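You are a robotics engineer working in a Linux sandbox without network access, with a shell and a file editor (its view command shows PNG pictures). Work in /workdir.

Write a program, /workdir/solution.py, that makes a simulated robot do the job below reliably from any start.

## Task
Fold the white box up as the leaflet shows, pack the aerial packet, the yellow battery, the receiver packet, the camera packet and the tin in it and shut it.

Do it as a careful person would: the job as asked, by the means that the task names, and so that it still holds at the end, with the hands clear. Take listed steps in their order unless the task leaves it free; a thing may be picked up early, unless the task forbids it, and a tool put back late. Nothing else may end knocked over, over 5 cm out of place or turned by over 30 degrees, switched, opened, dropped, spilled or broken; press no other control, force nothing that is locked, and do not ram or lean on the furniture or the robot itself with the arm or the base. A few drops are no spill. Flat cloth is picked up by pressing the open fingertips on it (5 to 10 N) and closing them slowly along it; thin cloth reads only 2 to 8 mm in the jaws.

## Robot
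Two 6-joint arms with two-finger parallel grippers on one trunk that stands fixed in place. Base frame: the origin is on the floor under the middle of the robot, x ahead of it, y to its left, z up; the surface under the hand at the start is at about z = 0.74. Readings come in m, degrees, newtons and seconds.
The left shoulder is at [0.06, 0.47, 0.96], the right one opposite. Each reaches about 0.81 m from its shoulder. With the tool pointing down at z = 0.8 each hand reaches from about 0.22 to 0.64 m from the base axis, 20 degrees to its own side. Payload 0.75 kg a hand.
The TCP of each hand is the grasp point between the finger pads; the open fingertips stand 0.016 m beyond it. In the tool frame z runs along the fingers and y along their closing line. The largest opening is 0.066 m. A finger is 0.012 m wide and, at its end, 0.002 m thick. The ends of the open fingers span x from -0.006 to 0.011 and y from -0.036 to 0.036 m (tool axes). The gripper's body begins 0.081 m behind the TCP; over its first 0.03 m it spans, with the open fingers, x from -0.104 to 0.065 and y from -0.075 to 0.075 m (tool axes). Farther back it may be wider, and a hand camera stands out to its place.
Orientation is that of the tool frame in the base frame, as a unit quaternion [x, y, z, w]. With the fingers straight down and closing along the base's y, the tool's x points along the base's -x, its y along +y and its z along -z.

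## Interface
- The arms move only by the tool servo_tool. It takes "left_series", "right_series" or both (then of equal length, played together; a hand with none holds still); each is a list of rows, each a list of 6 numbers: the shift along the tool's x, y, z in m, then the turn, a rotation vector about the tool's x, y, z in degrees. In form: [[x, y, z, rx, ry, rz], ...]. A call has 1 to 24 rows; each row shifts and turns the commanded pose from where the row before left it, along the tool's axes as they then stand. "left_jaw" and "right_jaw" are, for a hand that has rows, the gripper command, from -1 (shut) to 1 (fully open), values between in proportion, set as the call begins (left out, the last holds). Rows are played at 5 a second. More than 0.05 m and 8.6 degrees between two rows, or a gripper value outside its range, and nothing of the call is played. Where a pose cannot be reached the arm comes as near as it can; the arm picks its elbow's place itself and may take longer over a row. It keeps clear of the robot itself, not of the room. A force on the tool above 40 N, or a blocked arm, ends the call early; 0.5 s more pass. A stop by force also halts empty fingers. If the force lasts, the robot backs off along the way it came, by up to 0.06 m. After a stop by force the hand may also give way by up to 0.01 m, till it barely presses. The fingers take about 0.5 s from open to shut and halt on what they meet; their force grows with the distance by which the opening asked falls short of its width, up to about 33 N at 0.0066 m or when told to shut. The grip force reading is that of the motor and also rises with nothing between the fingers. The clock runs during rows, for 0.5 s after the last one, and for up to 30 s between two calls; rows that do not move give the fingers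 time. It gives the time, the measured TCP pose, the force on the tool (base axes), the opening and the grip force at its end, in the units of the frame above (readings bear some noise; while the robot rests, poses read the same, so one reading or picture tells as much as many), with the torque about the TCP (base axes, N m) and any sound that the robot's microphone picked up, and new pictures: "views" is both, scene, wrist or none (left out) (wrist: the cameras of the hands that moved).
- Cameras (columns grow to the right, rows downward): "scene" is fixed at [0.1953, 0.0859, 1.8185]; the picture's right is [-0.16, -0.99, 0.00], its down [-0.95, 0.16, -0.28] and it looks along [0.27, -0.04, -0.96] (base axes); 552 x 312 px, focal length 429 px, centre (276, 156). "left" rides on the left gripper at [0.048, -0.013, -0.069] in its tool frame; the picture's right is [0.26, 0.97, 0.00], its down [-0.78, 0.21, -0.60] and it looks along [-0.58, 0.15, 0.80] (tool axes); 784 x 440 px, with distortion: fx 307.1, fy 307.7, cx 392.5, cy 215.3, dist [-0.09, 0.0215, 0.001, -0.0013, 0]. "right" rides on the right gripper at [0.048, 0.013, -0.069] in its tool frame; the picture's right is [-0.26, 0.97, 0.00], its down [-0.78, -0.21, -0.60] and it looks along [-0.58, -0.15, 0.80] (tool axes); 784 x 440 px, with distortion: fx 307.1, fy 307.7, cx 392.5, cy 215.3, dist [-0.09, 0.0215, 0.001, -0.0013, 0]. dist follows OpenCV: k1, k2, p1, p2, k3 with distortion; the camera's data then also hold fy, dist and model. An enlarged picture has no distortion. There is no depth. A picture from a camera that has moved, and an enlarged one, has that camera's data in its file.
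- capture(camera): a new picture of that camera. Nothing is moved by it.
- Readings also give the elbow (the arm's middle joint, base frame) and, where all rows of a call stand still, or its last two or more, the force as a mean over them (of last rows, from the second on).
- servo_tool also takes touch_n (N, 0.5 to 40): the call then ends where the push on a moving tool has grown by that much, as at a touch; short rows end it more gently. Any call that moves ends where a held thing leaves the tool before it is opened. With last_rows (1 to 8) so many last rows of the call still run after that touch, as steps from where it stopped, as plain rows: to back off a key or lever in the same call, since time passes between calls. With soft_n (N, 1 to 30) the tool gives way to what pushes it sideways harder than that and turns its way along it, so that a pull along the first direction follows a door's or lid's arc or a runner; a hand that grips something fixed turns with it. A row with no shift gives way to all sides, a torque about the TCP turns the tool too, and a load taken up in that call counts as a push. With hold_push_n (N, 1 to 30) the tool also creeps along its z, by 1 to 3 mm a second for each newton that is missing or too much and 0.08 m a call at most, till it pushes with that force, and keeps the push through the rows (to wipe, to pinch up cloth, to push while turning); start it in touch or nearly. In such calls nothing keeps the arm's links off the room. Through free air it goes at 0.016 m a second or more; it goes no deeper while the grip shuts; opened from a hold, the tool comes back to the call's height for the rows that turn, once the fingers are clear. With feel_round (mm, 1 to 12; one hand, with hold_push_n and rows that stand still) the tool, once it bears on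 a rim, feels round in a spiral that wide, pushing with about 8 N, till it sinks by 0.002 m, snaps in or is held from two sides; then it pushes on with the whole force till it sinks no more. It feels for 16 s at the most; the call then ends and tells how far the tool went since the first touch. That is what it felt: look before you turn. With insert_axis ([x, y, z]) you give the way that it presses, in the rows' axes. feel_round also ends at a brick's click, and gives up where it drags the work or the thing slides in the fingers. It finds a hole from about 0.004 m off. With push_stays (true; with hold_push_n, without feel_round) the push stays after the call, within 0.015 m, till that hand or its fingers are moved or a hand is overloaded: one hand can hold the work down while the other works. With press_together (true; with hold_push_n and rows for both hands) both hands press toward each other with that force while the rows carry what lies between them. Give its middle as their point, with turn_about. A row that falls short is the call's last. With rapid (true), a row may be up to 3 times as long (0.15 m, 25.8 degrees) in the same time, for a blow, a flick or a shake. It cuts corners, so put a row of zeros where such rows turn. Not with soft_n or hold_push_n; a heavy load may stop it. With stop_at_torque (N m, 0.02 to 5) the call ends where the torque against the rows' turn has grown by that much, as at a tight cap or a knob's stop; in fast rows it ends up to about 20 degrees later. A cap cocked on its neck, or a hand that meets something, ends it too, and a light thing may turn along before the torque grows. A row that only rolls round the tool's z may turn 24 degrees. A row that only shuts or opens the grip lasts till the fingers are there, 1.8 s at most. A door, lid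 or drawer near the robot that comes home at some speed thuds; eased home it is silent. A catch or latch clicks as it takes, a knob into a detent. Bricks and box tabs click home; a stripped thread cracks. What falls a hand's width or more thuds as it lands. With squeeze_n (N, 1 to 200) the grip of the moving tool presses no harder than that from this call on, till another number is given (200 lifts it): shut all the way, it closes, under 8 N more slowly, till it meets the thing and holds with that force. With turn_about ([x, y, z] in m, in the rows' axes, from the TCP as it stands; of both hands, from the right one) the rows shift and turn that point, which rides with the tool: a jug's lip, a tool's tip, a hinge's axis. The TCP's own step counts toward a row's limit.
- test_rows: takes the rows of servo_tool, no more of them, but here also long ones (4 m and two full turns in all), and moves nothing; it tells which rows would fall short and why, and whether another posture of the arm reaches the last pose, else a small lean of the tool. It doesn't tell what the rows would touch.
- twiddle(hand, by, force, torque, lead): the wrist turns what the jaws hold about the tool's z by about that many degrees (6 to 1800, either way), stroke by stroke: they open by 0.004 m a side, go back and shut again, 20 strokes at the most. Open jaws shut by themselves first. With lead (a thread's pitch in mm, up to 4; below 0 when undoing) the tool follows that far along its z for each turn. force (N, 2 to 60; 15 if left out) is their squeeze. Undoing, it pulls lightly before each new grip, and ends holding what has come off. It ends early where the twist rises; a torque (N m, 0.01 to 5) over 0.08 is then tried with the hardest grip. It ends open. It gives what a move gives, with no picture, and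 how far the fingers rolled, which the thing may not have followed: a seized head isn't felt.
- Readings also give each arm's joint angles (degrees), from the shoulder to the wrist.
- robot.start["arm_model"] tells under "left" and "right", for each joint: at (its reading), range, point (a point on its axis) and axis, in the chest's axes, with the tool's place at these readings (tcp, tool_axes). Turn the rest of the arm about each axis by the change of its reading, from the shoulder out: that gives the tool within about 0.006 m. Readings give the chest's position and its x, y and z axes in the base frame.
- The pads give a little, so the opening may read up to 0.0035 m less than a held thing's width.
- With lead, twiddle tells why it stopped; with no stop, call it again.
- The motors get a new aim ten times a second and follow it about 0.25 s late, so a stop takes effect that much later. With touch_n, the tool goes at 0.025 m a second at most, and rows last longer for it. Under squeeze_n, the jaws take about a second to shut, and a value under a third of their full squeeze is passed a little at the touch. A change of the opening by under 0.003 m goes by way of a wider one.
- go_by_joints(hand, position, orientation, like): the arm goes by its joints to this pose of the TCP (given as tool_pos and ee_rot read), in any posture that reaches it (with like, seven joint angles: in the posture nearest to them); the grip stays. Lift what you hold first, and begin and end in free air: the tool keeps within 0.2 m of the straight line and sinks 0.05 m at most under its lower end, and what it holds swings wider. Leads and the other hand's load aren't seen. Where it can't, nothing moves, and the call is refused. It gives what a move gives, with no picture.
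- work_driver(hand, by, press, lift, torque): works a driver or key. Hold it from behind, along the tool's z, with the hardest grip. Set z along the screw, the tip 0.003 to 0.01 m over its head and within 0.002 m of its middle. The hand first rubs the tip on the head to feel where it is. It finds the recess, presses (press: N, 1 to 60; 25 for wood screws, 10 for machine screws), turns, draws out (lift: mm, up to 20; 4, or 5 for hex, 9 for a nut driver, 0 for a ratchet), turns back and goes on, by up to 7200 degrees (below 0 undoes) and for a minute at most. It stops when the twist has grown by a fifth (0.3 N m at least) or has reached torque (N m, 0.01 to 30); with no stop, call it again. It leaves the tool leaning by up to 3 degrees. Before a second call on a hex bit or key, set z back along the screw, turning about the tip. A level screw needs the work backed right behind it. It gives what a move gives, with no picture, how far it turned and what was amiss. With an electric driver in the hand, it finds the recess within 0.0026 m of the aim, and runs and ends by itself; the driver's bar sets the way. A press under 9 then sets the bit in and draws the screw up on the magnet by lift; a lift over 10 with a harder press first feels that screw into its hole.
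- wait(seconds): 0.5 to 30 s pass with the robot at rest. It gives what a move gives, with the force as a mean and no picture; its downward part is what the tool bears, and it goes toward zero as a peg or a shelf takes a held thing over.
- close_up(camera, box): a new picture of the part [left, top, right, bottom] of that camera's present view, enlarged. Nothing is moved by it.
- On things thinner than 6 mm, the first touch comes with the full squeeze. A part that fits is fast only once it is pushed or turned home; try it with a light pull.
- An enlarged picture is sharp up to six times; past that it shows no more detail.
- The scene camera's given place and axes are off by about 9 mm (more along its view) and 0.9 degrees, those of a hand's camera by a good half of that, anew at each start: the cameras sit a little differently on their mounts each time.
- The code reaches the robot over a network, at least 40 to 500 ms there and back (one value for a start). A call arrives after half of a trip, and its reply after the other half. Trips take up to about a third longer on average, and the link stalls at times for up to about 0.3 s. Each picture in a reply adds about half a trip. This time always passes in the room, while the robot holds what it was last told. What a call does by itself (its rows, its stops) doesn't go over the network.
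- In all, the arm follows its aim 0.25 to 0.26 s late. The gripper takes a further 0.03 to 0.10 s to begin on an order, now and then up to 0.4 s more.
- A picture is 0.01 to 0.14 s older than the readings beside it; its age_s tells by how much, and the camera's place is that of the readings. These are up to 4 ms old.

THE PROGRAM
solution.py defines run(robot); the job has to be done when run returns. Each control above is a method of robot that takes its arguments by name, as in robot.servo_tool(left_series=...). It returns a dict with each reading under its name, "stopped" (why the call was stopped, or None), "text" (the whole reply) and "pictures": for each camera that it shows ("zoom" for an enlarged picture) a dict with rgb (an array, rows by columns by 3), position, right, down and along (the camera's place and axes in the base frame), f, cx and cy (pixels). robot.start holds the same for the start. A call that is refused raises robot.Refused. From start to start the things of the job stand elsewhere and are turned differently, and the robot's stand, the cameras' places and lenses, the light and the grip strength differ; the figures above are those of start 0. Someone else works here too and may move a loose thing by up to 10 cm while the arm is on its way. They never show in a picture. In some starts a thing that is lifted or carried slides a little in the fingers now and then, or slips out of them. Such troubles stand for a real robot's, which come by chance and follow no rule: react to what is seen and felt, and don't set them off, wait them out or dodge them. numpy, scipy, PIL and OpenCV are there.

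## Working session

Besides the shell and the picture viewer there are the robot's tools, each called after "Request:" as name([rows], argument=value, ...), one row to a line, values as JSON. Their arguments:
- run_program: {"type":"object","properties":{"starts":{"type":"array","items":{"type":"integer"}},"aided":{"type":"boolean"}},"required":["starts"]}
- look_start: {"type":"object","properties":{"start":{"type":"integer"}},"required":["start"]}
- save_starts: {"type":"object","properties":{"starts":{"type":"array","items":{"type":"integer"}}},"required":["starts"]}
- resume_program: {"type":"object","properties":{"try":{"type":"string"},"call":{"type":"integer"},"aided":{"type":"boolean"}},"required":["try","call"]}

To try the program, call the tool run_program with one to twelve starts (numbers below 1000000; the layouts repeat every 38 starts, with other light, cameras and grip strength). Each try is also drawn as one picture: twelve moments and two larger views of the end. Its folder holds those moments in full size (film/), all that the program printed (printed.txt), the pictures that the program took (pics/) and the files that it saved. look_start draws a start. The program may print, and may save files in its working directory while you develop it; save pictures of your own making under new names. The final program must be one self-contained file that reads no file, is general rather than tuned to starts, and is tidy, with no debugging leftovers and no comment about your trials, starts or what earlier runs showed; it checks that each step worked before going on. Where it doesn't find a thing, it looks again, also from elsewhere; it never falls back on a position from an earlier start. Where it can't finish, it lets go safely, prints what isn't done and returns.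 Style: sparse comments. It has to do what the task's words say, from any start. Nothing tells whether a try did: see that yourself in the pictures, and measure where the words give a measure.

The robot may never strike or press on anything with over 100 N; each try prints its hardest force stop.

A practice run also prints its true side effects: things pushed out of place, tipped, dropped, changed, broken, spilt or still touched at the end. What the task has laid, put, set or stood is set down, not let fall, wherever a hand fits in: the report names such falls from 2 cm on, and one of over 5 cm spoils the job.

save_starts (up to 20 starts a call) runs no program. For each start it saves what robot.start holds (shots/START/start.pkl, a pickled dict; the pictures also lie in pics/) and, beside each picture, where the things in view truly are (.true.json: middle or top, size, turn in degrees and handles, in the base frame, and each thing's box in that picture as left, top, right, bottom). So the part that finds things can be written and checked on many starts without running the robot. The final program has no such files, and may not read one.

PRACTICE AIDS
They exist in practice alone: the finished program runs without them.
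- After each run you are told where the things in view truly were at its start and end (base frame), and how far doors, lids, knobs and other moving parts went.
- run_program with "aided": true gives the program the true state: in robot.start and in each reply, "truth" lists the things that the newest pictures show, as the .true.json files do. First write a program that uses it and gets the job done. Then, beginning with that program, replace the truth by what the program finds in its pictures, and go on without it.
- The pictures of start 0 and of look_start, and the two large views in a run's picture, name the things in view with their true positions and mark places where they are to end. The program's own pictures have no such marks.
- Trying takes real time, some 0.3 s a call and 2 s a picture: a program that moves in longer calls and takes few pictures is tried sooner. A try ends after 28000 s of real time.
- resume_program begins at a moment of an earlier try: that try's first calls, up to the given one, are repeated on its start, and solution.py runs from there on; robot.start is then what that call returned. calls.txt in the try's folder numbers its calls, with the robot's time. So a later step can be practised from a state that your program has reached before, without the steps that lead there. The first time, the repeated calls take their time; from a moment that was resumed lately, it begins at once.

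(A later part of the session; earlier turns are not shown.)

```bash
cd /workdir && ls && wc -l core.py box.py eye.py hand.py fold.py pack.py main.py && cat mk.sh go.sh pr.sh && cat core.py box.py
```

```text
__pycache__
box.py
cal
core.py
cs.py
dev.py
e21.py
e22.py
e23.py
e24.py
e28.py
e29.py
e30.py
eye.py
f1.py
f2.py
fold.py
go.sh
hand.py
lay2.py
main.py
mk.sh
mock.py
mont.py
off.py
old
pack.py
pics
pr.sh
runs
shots
solution.py
start0
t1.py
t2.py
v
  334 core.py
   53 box.py
  453 eye.py
  280 hand.py
  333 fold.py
  229 pack.py
   88 main.py
 1770 total
#!/bin/bash
# joins the given files into solution.py
cat "$@" | grep -v -E '^from (kin|dev|model|vis|core|box|eye|hand|fold) import' > /workdir/solution.py; python3 -m py_compile /workdir/solution.py
#!/bin/bash
# go.sh START files... : build an experiment and dry-run it
n=$1; shift; ./mk.sh core.py box.py eye.py dev.py "$@" && python3 mock.py $n 2>&1 | tail -${T:-8}
#!/bin/bash
# head of the newest printout (the tool reply shows the tail)
f=$(ls -d runs/* | tail -1)/printed.txt
head -c -1900 $f | cut -c1-${1:-170}
import math
import numpy as np
import cv2
from scipy.optimize import least_squares
from scipy.spatial.transform import Rotation

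TABLE = 0.74
SIGN = {'left': -1.0, 'right': 1.0}
SHOULDER = {'left': np.array([0.06, 0.47, 0.96]), 'right': np.array([0.06, -0.47, 0.96])}
LIMITS = np.array([[-175, 175], [-104, 70], [2, 178], [-175, 175], [-105, 126], [-175, 175]], float)
UPPER, FORE, WRIST = np.array([0.0595, 0.0, 0.3]), 0.3, 0.1997
TIP = np.array([0.003, 0.0, 0.016])
OPEN = 66


class Trouble(Exception):
    pass


# ---------------------------------------------------------------- geometry

def sin(a):
    return math.sin(math.radians(a))


def cos(a):
    return math.cos(math.radians(a))


def ry(a):
    return np.array([[cos(a), 0, sin(a)], [0, 1, 0], [-sin(a), 0, cos(a)]])


def rz(a):
    return np.array([[cos(a), -sin(a), 0], [sin(a), cos(a), 0], [0, 0, 1]])


def rexp(v):
    return cv2.Rodrigues(np.asarray(v, float))[0]


def rlog(R):
    return Rotation.from_matrix(R).as_rotvec()


def unit(v):
    v = np.asarray(v, float)
    return v / np.linalg.norm(v)


def wrap(a):
    return (a + 180) % 360 - 180


def azimuth(v):
    return math.degrees(math.atan2(v[1], v[0]))


def frame(z, x):
    z = unit(z)
    x = unit(x - z * np.dot(x, z))
    return np.column_stack([x, np.cross(z, x), z])


def pointing(toward, tilt):
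    """A tool that points down and, by tilt, toward an azimuth; it closes across that, with its camera below."""
    return rz(toward) @ ry(180 - tilt)


def links(side, q):
    s = SIGN[side]
    R = rz(s * q[0]) @ ry(q[1])
    elbow = SHOULDER[side] + R @ UPPER
    R = R @ ry(q[2])
    wrist = elbow + FORE * R[:, 2]
    R = R @ rz(s * q[3]) @ ry(q[4]) @ rz(s * q[5])
    return elbow, wrist, wrist + WRIST * R[:, 2], R


def forward(side, q):
    return links(side, q)[2:]


def inverse(side, pose, near=None):
    p, R = pose[:2]
    s = SIGN[side]
    w = p - WRIST * R[:, 2] - SHOULDER[side]
    a, off = math.hypot(UPPER[0], UPPER[2]), math.atan2(UPPER[0], UPPER[2])
    d = np.linalg.norm(w)
    if d > a + FORE - 0.002 or d < 0.1:
        return None
    q0 = math.degrees(math.atan2(w[1], w[0]))
    q1 = math.degrees(math.atan2(math.hypot(w[0], w[1]), w[2]) - math.acos((d * d + a * a - FORE ** 2) / (2 * a * d)) - off)
    q2 = math.degrees(math.acos((d * d - a * a - FORE ** 2) / (2 * a * FORE)) + off)
    M = (rz(q0) @ ry(q1 + q2)).T @ R
    q3 = math.degrees(math.atan2(M[1, 2], M[0, 2]))
    q4 = math.degrees(math.acos(min(1.0, max(-1.0, M[2, 2]))))
    q5 = math.degrees(math.atan2(M[2, 1], -M[2, 0]))
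    q = np.array([s * q0, q1, q2, s * q3, q4, s * q5])
    if near is None:
        return q
    both = [q, q * [1, 1, 1, 1, -1, 1] + [0, 0, 0, 180, 0, 180]]
    both = [near + wrap(c - near) for c in both]
    return min(both, key=lambda c: abs(c - near)[3:].sum())


def jacobian(side, q):
    p, R = forward(side, q)
    J = np.zeros((6, 6))
    for i, e in enumerate(np.eye(6)):
        p1, R1 = forward(side, q + 0.01 * e)
        J[:, i] = np.r_[p1 - p, rlog(R1 @ R.T)] / math.radians(0.01)
    return J


def blend(a, b, t):
    return a[0] + t * (b[0] - a[0]), a[1] @ rexp(t * rlog(a[1].T @ b[1]))


def gap(a, b):
    return np.linalg.norm(a[0] - b[0]), math.degrees(np.linalg.norm(rlog(a[1].T @ b[1])))


def hull(side, pose, width):
    """Balls (x, y, z, radius) that cover a hand and its forearm."""
    balls = [(0, y, -0.098, 0.03) for y in (-0.046, 0, 0.046)]
    balls += [(-0.076, 0, -0.105, 0.033), (-0.04, 0, -0.11, 0.026), (0.05, 0.013 * SIGN[side], -0.075, 0.018),
              (0, 0, -0.14, 0.042), (0, 0, -0.2, 0.05)]
    for s in (-1, 1):
        balls += [(0.002, s * (width / 2 + y), z, r) for y, z, r in
                  ((0.001, 0.011, 0.006), (0.002, -0.002, 0.008), (0.004, -0.02, 0.011), (0.007, -0.045, 0.016), (0.009, -0.07, 0.021))]
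    balls = np.array(balls)
    balls[:, :3] = balls[:, :3] @ pose[1].T + pose[0]
    q = inverse(side, pose)
    if q is None:
        return balls
    elbow, wrist = links(side, q)[:2]
    return np.vstack([balls] + [np.r_[wrist + t * (elbow - wrist), 0.045] for t in (0.2, 0.4, 0.6)])


def clearance(a, b):
    return (np.linalg.norm(a[:, None, :3] - b[None, :, :3], axis=2) - a[:, None, 3] - b[None, :, 3]).min()


# ---------------------------------------------------------------- arms

REST = {side: (np.array([0.36, -0.27 * s, 0.95]), np.diag([-1.0, 1, -1])) for side, s in SIGN.items()}


class Arm:
    """One arm: its readings, its commanded pose and a model of the give and play in its joints."""

    STIFFNESS = np.array([140.0, 265.0, 230.0, 40.0, 54.0, 20.0])
    FRICTION = np.array([0.5, 4.0, 1.8, 0.15, 0.2, 0.2])

    def __init__(self, side, reading):
        self.side = side
        self.offset, self.heading = np.zeros(6), np.zeros(6)
        self.read(reading)
        self.halt()

    def read(self, r):
        s = self.side
        self.told = np.array(r[s + '_tool_pos']), Rotation.from_quat(r[s + '_ee_rot']).as_matrix()
        self.joints = np.delete(np.array(r[s + '_joint angles'], float), 2)
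        self.force, self.moment = np.array(r[s + '_ft_force']), np.array(r[s + '_moment'])
        self.width = r[s + '_width']

    @property
    def q(self):
        return self.joints + self.offset

    @property
    def pose(self):
        return forward(self.side, self.q)

    def halt(self):
        self.command, self.goal, self.load = self.told, self.pose, np.zeros(3)

    def correct(self, offset):
        """Takes on new joint offsets; the goal stays the place that the arm was sent to."""
        q = inverse(self.side, self.goal, self.q)
        self.goal = forward(self.side, (self.q if q is None else q) + offset - self.offset)
        self.offset = offset

    def levers(self, q, point=TIP):
        """The joints' torques for each newton at a point of the tool."""
        J = jacobian(self.side, q)
        return J[:3].T + np.cross(J[3:].T, forward(self.side, q)[1] @ point)

    def feel(self, point=TIP):
        """The force on a point of the tool, trusting most the joints that have least friction."""
        torques = jacobian(self.side, self.joints).T @ np.r_[self.force, self.moment]
        return np.linalg.lstsq(self.levers(self.joints, point) / self.FRICTION[:, None], torques / self.FRICTION, rcond=None)[0]

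    def lag(self, q, heading):
        """Where the joints come to rest relative to their command."""
        elbow, wrist, tcp, _ = links(self.side, q)
        out = rz(SIGN[self.side] * q[0])[:, 0]
        r1, r2, r3 = (elbow - SHOULDER[self.side]) @ out, (wrist - elbow) @ out, (tcp - wrist) @ out
        load1, load2 = 2.07 * r1 + 1.26 * r2 + 0.44 * r3, 1.26 * r2 + 0.44 * r3
        rising = np.array([-0.13, 0.6 * load1 - 0.3, -0.2, 0, -0.2, 0])
        falling = np.array([0.2, 3.2 * load1 - 0.3, 0.15 + 1.5 * load2, 0, 0.2, 0])
        lag = np.where(heading > 0, rising, np.where(heading < 0, falling, (rising + falling) / 2))
        if abs(q[4]) < 10:
            lag[4] = 0
        return lag

    def aim(self, q, heading, load=None):
        give = 0 if load is None else np.degrees(self.levers(q) @ load / self.STIFFNESS)
        return forward(self.side, q - self.offset - self.lag(q, heading) + give)

    def anchor(self):
        """After a move through free air the readings tell where the command stands."""
        self.command = self.aim(self.q, self.heading)

    def commands(self, steps):
        """For each wanted pose and push: a command that takes up the play (or None), and the command that gets there."""
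        last = inverse(self.side, self.goal, self.q)
        last = self.q if last is None else last
        out, q = [], last if self.load.any() else self.q
        for p, R, load in steps:
            want = inverse(self.side, (p, R), last)
            if want is None:
                raise Trouble('a pose is out of reach')
            moves = abs(want - q) > 0.08
            heading = np.where(moves, np.sign(want - q), self.heading)
            turned = (heading != self.heading)[1:3].any()
            out.append((self.aim(last, heading, self.load) if turned else None, self.aim(want, heading, load)))
            q, last, self.heading, self.load = np.where(moves, want, q), want, heading, load
        return out


class Rig:
    """Both arms behind one move call."""

    def __init__(self, robot):
        self.robot = robot
        self.arms = {s: Arm(s, robot.start) for s in SIGN}
        self.clicks = 0

    def take(self, reply):
        for arm in self.arms.values():
            arm.read(reply)
        self.clicks += sum(line.count('click') for line in reply['text'].split('\n') if 'heard' in line)
        return reply

    def halt(self):
        for arm in self.arms.values():
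            arm.halt()

    def wait(self, seconds):
        self.take(self.robot.wait(seconds=seconds))

    def jump(self, arm, pose):
        q = inverse(arm.side, pose)
        if q is None:
            raise Trouble('a pose is out of reach')
        aim = arm.aim(q, np.zeros(6))
        try:
            reply = self.take(self.robot.go_by_joints(hand=arm.side, position=aim[0].tolist(), like=np.insert(q, 2, 0).tolist(),
                                                      orientation=Rotation.from_matrix(aim[1]).as_quat().tolist()))
        except self.robot.Refused as refusal:
            raise Trouble(refusal) from None
        if reply['stopped']:
            self.halt()
            raise Trouble(reply['stopped'])
        arm.command, arm.goal, arm.heading, arm.load = aim, pose[:2], np.zeros(6), np.zeros(3)

    def room(self, arm, poses):
        """The least distance from the other hand on a way by joints through these poses."""
        other = next(a for a in self.arms.values() if a is not arm)
        still = hull(other.side, other.pose, other.width)
        stops = [arm.q] + [inverse(arm.side, pose) for pose in poses]
        if any(q is None for q in stops):
            return -1
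        return min(clearance(hull(arm.side, forward(arm.side, q), arm.width), still)
                   for a, b in zip(stops, stops[1:]) for q in np.linspace(a, b, 12))

    def travel(self, arm, pose):
        """Goes through free air to a pose, round the other hand if need be."""
        aside = np.array([0, -0.13 * SIGN[arm.side], 0.03])
        out, back = (arm.goal[0] + aside, arm.goal[1]), (pose[0] + aside, pose[1])
        ways = [[pose], [out, back, pose], [out, REST[arm.side], back, pose], [REST[arm.side], pose]]
        enough = min(0.025, self.room(arm, [arm.pose]), -1 if inverse(arm.side, pose) is None else self.apart(arm, pose)) - 0.003
        for stop in next((w for w in ways if self.room(arm, w) >= enough), max(ways, key=lambda w: self.room(arm, w))):
            self.jump(arm, stop)

    def apart(self, arm, pose):
        other = next(a for a in self.arms.values() if a is not arm)
        return clearance(hull(arm.side, pose, arm.width), hull(other.side, other.pose, other.width))

    def move(self, paths, step=0.035, turn=7.0, jaws=None, rest=0, free=True, **options):
        """Leads each arm through its poses, which may end with a force to exert. Returns why it was stopped, or None."""
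        paths = {a: [(*p, np.zeros(3))[:3] for p in (path if isinstance(path, list) else [path])] for a, path in paths.items()}
        fine = {a: [] for a in paths}
        at = {a: (*a.goal, a.load) for a in paths}
        for k in range(max(len(p) for p in paths.values())):
            to = {a: p[min(k, len(p) - 1)] for a, p in paths.items()}
            sizes = [np.r_[gap(at[a], to[a]), np.linalg.norm(to[a][2] - at[a][2])] / (step, turn, 5) for a in paths]
            n = max(1, math.ceil(np.max(sizes) - 1e-6))
            for a in paths:
                fine[a] += [(*blend(at[a], to[a], t), (1 - t) * at[a][2] + t * to[a][2]) for t in np.arange(1, n + 1) / n]
            at = to
        planned = {a: a.commands(fine[a]) for a in paths}
        series = {a: [a.command] for a in paths}
        for k in range(len(next(iter(fine.values())))):
            if any(planned[a][k][0] is not None for a in paths):
                self.extend(series, {a: planned[a][k][0] or series[a][-1] for a in paths})
            self.extend(series, {a: planned[a][k][1] for a in paths})
        rows = {a: [[float(v) for v in np.r_[u[1].T @ (w[0] - u[0]), np.degrees(rlog(u[1].T @ w[1]))]]
                    for u, w in zip(s, s[1:])] + [[0.0] * 6] * rest for a, s in series.items()}
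        for a, width in (jaws or {}).items():
            options[a.side + '_jaw'] = float(np.clip(2 * width / OPEN - 1, -1, 1))
        for i in range(0, len(next(iter(rows.values()))), 24):
            chunk = {a.side + '_series': r[i:i + 24] for a, r in rows.items()}
            reply = self.take(self.robot.servo_tool(**chunk, **options))
            short = 'out of reach' in reply['text']
            if reply['stopped'] or short:
                for a in self.arms.values() if reply['stopped'] else paths:
                    a.halt()
                return reply['stopped'] or [line for line in reply['text'].split('\n') if 'out of reach' in line][0]
        for a in paths:
            a.command, a.goal = series[a][-1], at[a][:2]
            if free and not a.load.any():
                a.anchor()
        return None

    @staticmethod
    def extend(series, to):
        n = max(1, *(math.ceil(max(np.divide(gap(s[-1], to[a]), (0.049, 8.4)))) for a, s in series.items()))
        for a, s in series.items():
            last = s[-1]
            s += [blend(last, to[a], (i + 1) / n) for i in range(n)]
from core import *

# ---------------------------------------------------------------- the box
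# Its frame: origin under the middle of the floor, y toward the lid, z up; millimetres.

CARD = 3.0
X, Y, Z = np.eye(3)


def both(half):
    return half + [(-x, y) for x, y in half[::-1]]


def blank():
    """Each panel: its parent, a point of its crease, its outward direction and its outline in the flat."""
    panels = {
        'floor': (None, None, None, both([(101.5, -81.7), (101.5, 81.6)])),
        'front': ('floor', (0, -81.7), -Y, both([(103.1, -81.7), (103.1, -129.6)])),
        'rim': ('front', (0, -129.6), -Y, both([(99, -129.6), (98.6, -136.5)])),
        'inner': ('rim', (0, -136.5), -Y, both([(98.6, -136.5), (96, -182.7), (73.4, -182.7), (71.5, -185.6),
                                                (40.5, -185.6), (38.7, -182.7)])),
        'back': ('floor', (0, 81.6), Y, both([(101.9, 81.6), (101.9, 129.6)])),
        'lid': ('back', (0, 129.6), Y, both([(97.9, 129.6), (97.9, 282.6)])),
        'flap': ('lid', (0, 282.6), Y, both([(92.7, 282.6), (80.8, 322.8)]))}
    for s, name in ((-1, 'near'), (1, 'far')):
        for part, parent, crease, out, outline in (
                ('side', 'floor', (101.5, 0), s * X, [(101.5, -78.3), (149.7, -78.3), (149.7, 78.3), (101.5, 78.3)]),
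                ('front ear', name + ' side', (0, -78.3), -Y,
                 [(105.1, -78.3), (105.1, -138.4), (138, -138.4), (147.8, -118.5), (147.8, -78.3)]),
                ('back ear', name + ' side', (0, 78.3), Y,
                 [(105.1, 78.3), (105.1, 133.7), (138, 133.7), (147.8, 113.6), (147.8, 78.3)]),
                ('wing', 'lid', (97.1, 0), s * X, [(97.1, 136.6), (105.6, 138), (113.1, 142.6), (120.8, 151.2),
                                                  (129.1, 164.1), (137.4, 180.1), (137.4, 260.8), (97.1, 276.6)])):
            panels[name + ' ' + part] = (parent, (s * crease[0], crease[1]), out, [(s * x, y) for x, y in outline])
    return panels


PANELS = blank()


def spin(axis, angle):
    return rexp(unit(axis) * math.radians(angle))


def panel_frame(name, angles):
    """Turn and shift that take a panel from the flat blank to its folded place."""
    parent, crease, out, _ = PANELS[name]
    if parent is None:
        return np.eye(3), np.zeros(3)
    R, p = panel_frame(parent, angles)
    Q = spin(np.cross(out, Z), angles[name])
    pivot = np.array([*crease, CARD / 2])
    return R @ Q, p + R @ (pivot - Q @ pivot)
```

```bash
cd /workdir && cat eye.py
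```

```text
from box import *

# ---------------------------------------------------------------- seeing

# Colours as log(red / green) and log(green / blue), counted from the table's.
COLOURS = {'table': (0, 0), 'tape': (0.1, 0.07), 'white': (-0.2, -0.3), 'slate': (-0.42, -0.5),
           'aerial packet': (0.75, -0.3), 'yellow battery': (-0.05, 0.65), 'receiver packet': (0.32, 0.33),
           'camera packet': (-0.62, -0.78), 'tin': (-1.05, 0.25)}


class View:
    """A hand camera's picture and its lens. Poses of cameras are in millimetres."""

    def __init__(self, picture, arm):
        self.side, self.joints, self.width = arm.side, arm.joints, arm.width
        self.soft = cv2.GaussianBlur(picture['rgb'].astype(np.float32), (0, 0), 0.7)
        self.focal = np.array([picture['f'], picture.get('fy', picture['f'])])
        self.centre = np.array([picture['cx'], picture['cy']]) - 0.5
        self.dist = np.array(picture.get('dist', np.zeros(5)), float)
        self.open = np.ones(self.soft.shape[:2], np.uint8)

    def project(self, points, pose):
        d = (points - pose[0]) @ pose[1]
        x, y = np.moveaxis(d[..., :2] / np.maximum(d[..., 2:], 1e-3), -1, 0)
        k1, k2, p1, p2, _ = self.dist
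        r = np.minimum(x * x + y * y, 4)
        g = 1 + k1 * r + k2 * r * r
        bent = np.stack([x * g + 2 * p1 * x * y + p2 * (r + 2 * x * x), y * g + p1 * (r + 2 * y * y) + 2 * p2 * x * y], -1)
        return self.centre + self.focal * bent

    def on_level(self, pixel, pose, height):
        K = np.array([[self.focal[0], 0, self.centre[0]], [0, self.focal[1], self.centre[1]], [0, 0, 1]])
        ray = pose[1] @ np.r_[cv2.undistortPoints(np.array([[pixel]], float), K, self.dist)[0, 0], 1]
        return pose[0] + ray * (height - pose[0][2]) / ray[2]

    def mask_fingers(self, mount):
        for s in (-1, 1):
            corners = [(x, s * (self.width * 500 + y), 17 - d) for d in np.linspace(0, 75, 16)
                       for x in (-3 - 0.37 * d, 9 + 0.22 * d) for y in (0.1 * min(d, 35) - 1, 3 + 0.46 * d)]
            outline = np.clip(self.project(np.array(corners), mount), -3000, 3000).astype(np.int32)
            cv2.fillConvexPoly(self.open, cv2.convexHull(outline), 0)
        self.open = cv2.erode(self.open, np.ones((7, 7), np.uint8), borderValue=0)

    @staticmethod
    def sample(image, pixels):
        at = np.clip(np.round(pixels), 0, np.array(image.shape[1::-1]) - 1).astype(int)
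        return image[at[..., 1], at[..., 0]]

    def shows(self, pixels):
        return self.sample(self.open, pixels) > 0

    def chroma(self):
        return -np.diff(np.log(self.soft + 10), axis=2)

    def table_colour(self):
        """The chroma of the brown that prevails in the picture."""
        chroma = self.chroma()
        return np.median(chroma[(chroma > [0.08, 0.15]).all(2) & (self.soft[..., 0] > 50)], axis=0)

    def masks(self, tint):
        chroma = self.chroma() - tint
        nearest = np.argmin([np.square(chroma - np.float32(c)).sum(2) for c in COLOURS.values()], axis=0)
        masks = {name: (nearest == i) & (self.soft.max(2) > 20) for i, name in enumerate(COLOURS)}
        masks['table'] |= masks['tape']
        masks['white'] &= self.soft[..., 2] > 1.1 * np.median(self.soft[..., 2][masks['table']])
        return masks

    def across(self, points, along, out, pose):
        """Pixels of edge points, the unit normals there, and how a point's shift moves it along its normal."""
        uv = self.project(points, pose)
        slopes = np.stack([self.project(points + 0.05 * e, pose) - uv for e in np.eye(3)], -1) / 0.05
        t = np.einsum('nij,nj->ni', slopes, along)
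        n = np.c_[t[:, 1], -t[:, 0]] / (np.linalg.norm(t, axis=1)[:, None] + 1e-9)
        n *= np.sign(np.einsum('ni,nij,nj->n', n, slopes, out))[:, None]
        return uv, n, np.einsum('ni,nij->nj', n, slopes)

    def profiles(self, uv, n, reach):
        at = (uv[:, None] + np.arange(-reach, reach + 1)[None, :, None] * n[:, None]).astype(np.float32)
        return cv2.remap(self.soft, at[..., 0], at[..., 1], cv2.INTER_LINEAR, borderMode=cv2.BORDER_REPLICATE)


def peak(score, slope):
    """Per row: the best column, refined on the slope and counted from the middle, and its score."""
    i = np.arange(len(score))
    k = np.clip(score.argmax(1), 2, score.shape[1] - 3)
    k = k - 1 + np.stack([slope[i, k + d] for d in (-1, 0, 1)], 1).argmax(1)
    a, b, c = (slope[i, k + d] for d in (-1, 0, 1))
    return k - score.shape[1] // 2 + np.clip(0.5 * (a - c) / np.minimum(a - 2 * b + c, -1e-6), -1, 1), score.max(1)


def solve(J, miss, weight, prior, offset):
    """One step of weighted least squares against a prior's precision; also the covariance that is left."""
    cover = np.linalg.inv(J.T @ (J * weight[:, None]) + prior)
    return cover @ (J.T @ (weight * miss) - prior @ offset), cover


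def given_mount(side):
    s = SIGN[side]
    return np.array([47.8, 12.7 * s, -68.8]), frame([-0.5767, -0.1532 * s, 0.8025], np.array([-0.2562 * s, 0.9666, 0]))


def find_mount(view):
    """The hand camera's pose in the tool frame, from the outline of the fingers, after the number of points that fit it."""
    given, width = given_mount(view.side), view.width
    points, along, out = [], [], []
    for y in (-1, 1):
        for start, way, length, normal in (((-0.4, 0, 15.8), (1, 0, 0), 7, Z), ((-2.6, 0.2, 13.8), (-0.37, 0.1, -1), 20, -X),
                                           ((8.9, 3.4, 11.8), (0.2, 0.455, -1), 18, X)):
            way = np.array(way) * [1, y, 1]
            points += [np.multiply(start, [1, y, 1]) + [0, y * width * 500, 0] + t * way for t in np.linspace(0, length, 8)]
            along += [way] * 8
            out += [normal] * 8
    points, along, out = np.array(points), np.array(along), np.array(out)
    best, prior = (0, given), np.diag(np.array([5, 4, 6, 0.003, 0.003, 0.005]) ** -2)
    for guess in ((0, 0, 0), (6, 0, 0), (-6, 0, 0), (0, 0, 8), (0, 0, -8)):
        x = np.r_[guess, 0.0, 0, 0]
        for reach in (35, 25, 15, 10, 6, 4, 4):
            pose = given[0] + x[:3], rexp(x[3:]) @ given[1]
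            uv, n, g = view.across(points, along, out, pose)
            grey = view.profiles(uv, n, reach + 2).mean(2)
            miss, score = peak(np.log((grey[:, 4:] + 12) / (grey[:, :-4] + 12)), grey[:, 3:-1] - grey[:, 1:-3])
            J, loose = np.c_[-g, np.cross(g, points - pose[0])], max(0.4, reach / 4 - 1)
            x += solve(J, miss, (score > 0.3) / (loose ** 2 + miss ** 2), prior, x)[0]
        hits = ((score > 0.3) & (abs(miss) < 0.8)).sum()
        best = max(best, (hits, (given[0] + x[:3], rexp(x[3:]) @ given[1])), key=lambda c: c[0])
    return best


def cut_edges():
    """Points along the blank's cut edges: panel number, place, direction and outward normal."""
    shapes = {name: np.array(panel[3], np.float32) for name, panel in PANELS.items()}
    rows = []
    for i, (name, shape) in enumerate(shapes.items()):
        joined = [shapes[k] for k in PANELS if PANELS[k][0] == name or PANELS[name][0] == k]
        for a, b in zip(shape.astype(float), np.roll(shape, -1, 0).astype(float)):
            length = np.linalg.norm(b - a)
            t = (b - a) / length
            n = np.array([t[1], -t[0]])
            n *= -cv2.pointPolygonTest(shape, tuple((a + b) / 2 + 0.5 * n), False)
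            count = int(length / 5)
            for k in range(count if length > 8 else 0):
                p = a + t * (2 + (length - 4) * (k + 0.5) / count)
                if all(cv2.pointPolygonTest(other, tuple(p + 0.5 * n), True) < -0.7 for other in joined):
                    rows.append([i, *p, 0, *t, 0, *n, 0])
    rows += [[0, s * x, y, 0, 1, 0, 0, 0, out, 0] for s in (-1, 1) for x in range(42, 72, 7) for y, out in ((-77.7, 1), (-73, -1))]
    rows += [[0, s * x, -75.3, 0, 0, 1, 0, s * out, 0, 0] for s in (-1, 1) for x, out in ((37.6, 1), (74.4, -1))]
    rows = np.array(rows)
    return rows[:, 0].astype(int), rows[:, 1:4], rows[:, 4:7], rows[:, 7:]


NAMES = list(PANELS)
EDGES = cut_edges()


def carried(name):
    """The panels that turn with this one."""
    return [name] + [k for child in NAMES if PANELS[child][0] == name for k in carried(child)]


def outline_masks():
    masks = np.zeros((len(NAMES), 540, 320), np.uint8)
    for mask, name in zip(masks, NAMES):
        cv2.fillPoly(mask, [np.round(np.array(PANELS[name][3]) + [160, 200]).astype(np.int32)], 1)
    return masks


MASKS = outline_masks()


def hidden(points, eye, frames, owner=None):
    """Which points lie behind a panel, seen from the eye."""
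    covered = np.zeros(len(points), bool)
    for i, (R, p) in enumerate(frames):
        a, b = (eye - p) @ R, (points - p) @ R
        for face in (0.2, CARD - 0.2):
            t = (face - a[2]) / (b[:, 2] - a[2] + 1e-9)
            hit = np.clip(np.round(a[:2] + t[:, None] * (b[:, :2] - a[:2]) + [160, 200]), 0, [319, 539]).astype(int)
            covered |= (t > 0) & (t < 0.995) & (MASKS[i, hit[:, 1], hit[:, 0]] > 0) & (owner != i)
    return covered


class Fit:
    """Fits the box's edges, where white card meets brown, to a picture.

    place(x) is the camera's pose in the box frame after a change x of some unknowns, whose covariance is cover;
    doubt gives the spread of each crease angle that is to be found as well; guess is a camera pose to begin from."""

    def __init__(self, view, place, cover, angles, doubt, balls, guess=None):
        self.view, self.angles, self.free, self.balls = view, dict(angles), list(doubt), balls
        n = len(cover)
        before = np.diag(np.r_[np.zeros(n), np.square([doubt[k] for k in self.free])])
        before[:n, :n] = cover
        prior, x = np.linalg.inv(before), np.zeros(len(before))
        self.share, self.count, self.good = 0, 0, False
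        for scale in (() if guess is None else (None,) * 3) + (1, 1, 0.7, 0.5, 0.3, 0.2, 0.1, 0.05, 0, 0):
            self.pose = place(x[:n])
            if scale in (None, 1):
                moves = np.array([np.r_[p - self.pose[0], rlog(R @ self.pose[1].T)]
                                  for p, R in map(place, x[:n] + np.eye(n) * 0.01)]).T / 0.01
            J = self.predict(moves)
            if len(J) < 8:
                return
            if scale is None:
                miss = ((view.project(self.points, guess) - self.pixels) * self.normals).sum(1)
                x += solve(J, miss, np.full(len(J), 0.002), prior, x)[0]
                continue
            spread = np.sqrt(((J @ before) * J).sum(1))
            loose = np.hypot(np.minimum(scale * spread, 20 if guess is None else 10 * scale), 1.5)
            miss, found = self.measure(loose)
            step = np.zeros(len(x))
            for _ in range(4):
                step, after = solve(J, miss, 0.3 * found / ((0.45 * loose) ** 2 + (miss - J @ step) ** 2), prior, x)
            x += step
            self.angles.update({k: angles[k] + v for k, v in zip(self.free, x[n:])})
        self.hits = found & (abs(miss - J @ step) < 1.5)
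        self.share, self.count = self.hits.mean(), self.hits.sum()
        self.good = self.share > 0.3 and self.count > 10
        self.change, self.cover = x[:n], after[:n, :n]
        self.spread = dict(zip(self.free, np.sqrt(np.diag(after)[n:])))

    def predict(self, moves):
        """Finds the edge points that show, and how they move across their edges with the unknowns."""
        frames = [panel_frame(name, self.angles) for name in NAMES]
        owner, flat, along, out = EDGES
        R, p = (np.array([f[k] for f in frames])[owner] for k in (0, 1))
        points = np.einsum('nij,nj->ni', R, flat) + p
        facing = ((self.pose[0] - points) * R[:, :, 2]).sum(1) - CARD / 2
        points += CARD * (facing > 0)[:, None] * R[:, :, 2]
        sight = points - self.pose[0]
        far = np.linalg.norm(sight, axis=1)
        shown = (sight @ self.pose[1][:, 2] > 0.45 * far) & (abs(facing) > 0.12 * far)
        shown &= self.view.shows(self.view.project(points, self.pose))
        shown &= ~hidden(points, self.pose[0], frames, owner) & ~behind(points, self.pose[0], self.balls)
        self.points, self.owner = points[shown], owner[shown]
        along, out = (np.einsum('nij,nj->ni', R[shown], v[shown]) for v in (along, out))
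        self.pixels, self.normals, g = self.view.across(self.points, along, out, self.pose)
        J = [np.c_[-g, np.cross(g, self.points - self.pose[0])] @ moves]
        for name in self.free:
            R, p = frames[NAMES.index(name)]
            axis, pivot = R @ np.cross(PANELS[name][2], Z), R @ [*PANELS[name][1], CARD / 2] + p
            member = np.isin(self.owner, [NAMES.index(k) for k in carried(name)])
            J.append(np.radians((np.cross(axis, self.points - pivot) * g).sum(1) * member)[:, None])
        return np.hstack(J)

    def measure(self, loose):
        reach = int(2.2 * loose.max()) + 1
        v = self.view.profiles(self.pixels, self.normals, reach + 3) + 6
        blue, brown = v[..., 2], np.log(v[..., 0] / v[..., 2])
        outer = np.maximum(brown[:, 6:], brown[:, 5:-1])
        slope = (blue[:, 2:-4] - blue[:, 4:-2]) / (blue[:, :-6] + blue[:, 6:])
        edge = (outer - brown[:, :-6] > 0.2) & (blue[:, :-6] > 45) & (blue[:, :-6] > 1.25 * blue[:, 5:-1]) & (v[:, 5:-1, 0] > 40)
        near = np.exp(-0.125 * (np.arange(-reach, reach + 1) / loose[:, None]) ** 2)
        miss, score = peak(np.where(edge & (near > 0.5), np.minimum(slope, 0.25), 0) * near, slope)
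        return miss, score > 0.05


def behind(points, eye, balls):
    """Which points lie behind one of the balls, seen from the eye."""
    sight, centres = points - eye, balls[:, :3] - eye
    t = np.clip(sight @ centres.T / np.square(sight).sum(1)[:, None], 0, 1)
    return (np.linalg.norm(t[..., None] * sight[:, None] - centres, axis=2) < balls[:, 3]).any(1)


CELL = 4
GRID = np.stack(np.meshgrid(np.arange(0, 900, CELL), np.arange(-700, 700, CELL), [TABLE * 1000], indexing='ij'), -1)[:, :, 0]
WITHIN = (abs(GRID[..., 0] - 400) < 180) & (abs(GRID[..., 1]) < 280)


def from_above(view, pose, mask):
    """A mask of the picture, laid on the table."""
    pixels = view.project(GRID, pose)
    return view.sample(mask, pixels) & view.shows(pixels) & ((GRID - pose[0]) @ pose[1][:, 2] > 0)


def outlines(angles):
    """Each panel's corners in the box frame."""
    frames = {name: panel_frame(name, angles) for name in NAMES}
    return {name: np.array([(x, y, CARD / 2) for x, y in PANELS[name][3]]) @ R.T + p for name, (R, p) in frames.items()}


def match_outline(white, brown, shapes, eye, centre, yaws):
    """The place and turn at which the shapes, seen from the eye, part white from brown best."""
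    best, half = (-np.inf, None), 90
    signed = white.astype(np.float32) - brown
    for yaw in yaws:
        mask = np.zeros((2 * half + 1,) * 2, np.float32)
        for shape in shapes:
            corners = shape @ rz(yaw).T + centre
            corners = eye + (corners - eye) * ((centre[2] - eye[2]) / (corners[:, 2] - eye[2]))[:, None]
            cv2.fillPoly(mask, [np.round((corners - centre)[:, 1::-1] / CELL + half).astype(np.int32)], 1)
        score = cv2.filter2D(signed, -1, mask - cv2.GaussianBlur(mask, (0, 0), 4), borderType=cv2.BORDER_CONSTANT)
        score -= cv2.filter2D(brown.astype(np.float32), -1, 0.05 * mask, borderType=cv2.BORDER_CONSTANT)
        i = np.unravel_index(np.where(WITHIN, score, -np.inf).argmax(), score.shape)
        best = max(best, (score[i], np.r_[GRID[i][:2], yaw]), key=lambda c: c[0])
    return best[1]


SIZES = {'aerial packet': (96, 24, 22), 'yellow battery': (64, 30, 21), 'receiver packet': (54, 38, 20),
         'camera packet': (48, 36, 22), 'tin': (43, 43, 22)}
BEARINGS = np.array([(cos(a), sin(a)) for a in range(0, 360, 15)])


class Thing:
    """One of the things to pack: its middle (mm, base frame), the turn of its length, and its size as it lies."""

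    def __init__(self, name, centre, yaw, size):
        self.name, self.centre, self.yaw, self.size = name, np.array(centre, float), yaw, np.array(size, float)
        self.round = name == 'tin' and size[0] == size[1]

    def corners(self):
        flat = BEARINGS if self.round else [(1, 1), (-1, 1), (-1, -1), (1, -1)]
        return np.array([(x, y, z) for z in (-1, 1) for x, y in flat]) * self.size / 2 @ rz(self.yaw).T + self.centre

    def edges(self):
        top = np.split(self.corners(), 2)[1]
        return top if self.round else np.linspace(top, np.roll(top, 1, 0), 10)[1:].reshape(-1, 3)

    def covers(self, point):
        return (abs((point - self.centre) @ rz(self.yaw))[:2] < self.size[:2] / 2).all()


def fit_thing(name, view, pose, outline, level):
    """The thing whose outline comes nearest to a patch of its colour, and the misfit in millimetres."""
    length, width, height = SIZES[name]
    extent = (outline @ BEARINGS.T).max(0)
    best = (np.inf, None)
    for handicap, size in ((0, (length, width, height)), (0.7, (length, height, width))):
        middle = view.on_level(outline.mean(0), pose, level + size[2] / 2)
        scale = (middle - pose[0]) @ pose[1][:, 2] / view.focal[0]

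        def misses(x):
            corners = Thing(name, middle + [x[0], x[1], 0], x[2], size).corners()
            return np.r_[((view.project(corners, pose) @ BEARINGS.T).max(0) + x[3] - extent) * scale, x[3] * scale]

        def evenness(yaw):
            miss = misses([0, 0, yaw, 0])[:-1]
            return np.square(miss + np.roll(miss, len(miss) // 2)).sum()

        found = least_squares(misses, [0, 0, min(range(0, 180, 12), key=evenness), 0], diff_step=0.01, max_nfev=20)
        thing = Thing(name, middle + [*found.x[:2], 0], found.x[2], size)
        best = min(best, (handicap + math.sqrt(np.square(found.fun).mean()), thing), key=lambda c: c[0])
    return best


class World:
    """What is known of the arms' joint offsets, the box's place and angles, and the things around it."""

    PARTS = {'left': slice(0, 6), 'right': slice(6, 12)}

    def __init__(self, rig):
        self.rig = rig
        self.state = np.r_[np.zeros(12), 400, 0, 0]
        self.cover = np.diag(np.square([0.7, 0.7, 0.7, 2.5, 2, 2.5] * 2 + [1, 1, 1]))
        self.angles = dict.fromkeys(NAMES, 0.0)
        self.mirror = np.eye(3)
        self.mounts, self.clearest, self.tints, self.things = {}, {}, {}, {}

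    @property
    def place(self):
        return self.state[12:]

    @property
    def origin(self):
        return np.r_[self.place[:2], TABLE * 1000]

    @property
    def R(self):
        return rz(self.place[2]) @ self.mirror

    def to_base(self, points):
        return self.origin + np.asarray(points, float) @ self.R.T

    def to_box(self, points):
        return (points - self.origin) @ self.R

    def loosen(self, shift, turn):
        """The box may have moved by about so many millimetres and degrees."""
        self.cover[12:, 12:] += np.diag(np.square([shift, shift, turn]))

    def camera(self, view, state=None):
        p, R = forward(view.side, view.joints + (self.state if state is None else state)[self.PARTS[view.side]])
        mount = self.mounts[view.side]
        return p * 1000 + R @ mount[0], R @ mount[1]

    def in_box(self, pose, place):
        turn = self.mirror @ rz(place[2]).T
        return turn @ (pose[0] - [*place[:2], TABLE * 1000]), turn @ pose[1]

    def fit(self, view, doubt=None, angles=None, guess=None):
        def place(x):
            state = self.state + x[:15]
            p, R = self.camera(view, state)
            return self.in_box((p + x[15:18], rexp(np.radians(x[18:])) @ R), state[12:])

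        cover = np.diag(np.square([0] * 15 + [0.7] * 3 + [0.25] * 3))
        cover[:15, :15] = self.cover
        balls = view.balls * 1000
        balls[:, :3] = self.to_box(balls[:, :3])
        return Fit(view, place, cover, {**self.angles, **(angles or {})}, doubt or {}, balls, guess)

    def scan(self, view, names):
        return self.fit(view, dict.fromkeys(names, 5))

    def accept(self, fit):
        self.state, self.cover = self.state + fit.change[:15], fit.cover[:15, :15]
        self.angles.update(fit.angles)
        for side, arm in self.rig.arms.items():
            arm.correct(self.state[self.PARTS[side]])

    def search(self, view):
        """Where the box seems to lie in a wide view, whatever was thought before."""
        pose, masks = self.camera(view), view.masks(self.tints[view.side])
        shapes = [shape @ self.mirror for shape in outlines(self.angles).values()]
        white, brown = (from_above(view, pose, masks[k]) for k in ('white', 'table'))
        rough = match_outline(white, brown, shapes, pose[0], self.origin, range(-90, 90, 6))
        return match_outline(white, brown, shapes, pose[0], np.r_[rough[:2], TABLE * 1000], rough[2] + np.arange(-4, 5, 2))

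    def footprint(self, place, margin):
        """The cells of the table within a margin of the box, if it lay at this place."""
        mask = np.ones(GRID.shape[:2], np.uint8)
        for shape in outlines(self.angles).values():
            corners = (shape @ (rz(place[2]) @ self.mirror).T)[:, :2] + place[:2] - GRID[0, 0, :2]
            cv2.fillPoly(mask, [np.round(corners[:, ::-1] / CELL).astype(np.int32)], 0)
        return cv2.distanceTransform(mask, cv2.DIST_L2, 5) * CELL < margin

    def leaflet_foot(self, view):
        """Points (base frame) of the near edge of what is white behind the flat blank."""
        white = from_above(view, self.camera(view), view.masks(self.tints[view.side])['white'])
        white &= ~self.footprint(self.place, 18) & (GRID[..., 0] > 470) & (abs(GRID[..., 1]) < 450)
        white = cv2.morphologyEx(white.astype(np.uint8), cv2.MORPH_OPEN, np.ones((3, 3), np.uint8))
        _, labels, stats, _ = cv2.connectedComponentsWithStats(white)
        white = (white > 0) & (stats[labels, cv2.CC_STAT_AREA] > 150)
        columns = np.flatnonzero(white.any(0))
        return GRID[white.argmax(0)[columns], columns, :2]

    def spot_things(self, view):
        """The things that show whole in a picture."""
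        pose, masks, seen = self.camera(view), view.masks(self.tints[view.side]), {}
        for name in SIZES:
            mask = cv2.morphologyEx(masks[name].astype(np.uint8), cv2.MORPH_OPEN, np.ones((2, 2), np.uint8), anchor=(0, 0))
            mask = masks[name] & (cv2.dilate(mask, np.ones((3, 3), np.uint8)) > 0)
            count, labels, stats, _ = cv2.connectedComponentsWithStats(cv2.dilate(mask.astype(np.uint8), np.ones((5, 5), np.uint8)))
            fits = []
            for i in 1 + np.argsort(-stats[1:, cv2.CC_STAT_AREA])[:3]:
                outline = cv2.convexHull(np.argwhere(mask & (labels == i))[:, ::-1].astype(np.int32))[:, 0].astype(float)
                if cv2.contourArea(outline.astype(np.float32)) > 150 and view.shows(outline).all():
                    x, y, _ = self.to_box(view.on_level(outline.mean(0), pose, TABLE * 1000 + 12))
                    fits.append(fit_thing(name, view, pose, outline, TABLE * 1000 + CARD * (abs(x) < 100 and -80 < y < 280)))
            fits = [f for f in fits if min(np.linalg.norm(f[1].centre - 1000 * p) for p in SHOULDER.values()) < 800]
            misfit, thing = min(fits, key=lambda c: c[0], default=(np.inf, None))
            if misfit < 2.6:
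                seen[name] = thing
        return seen
```

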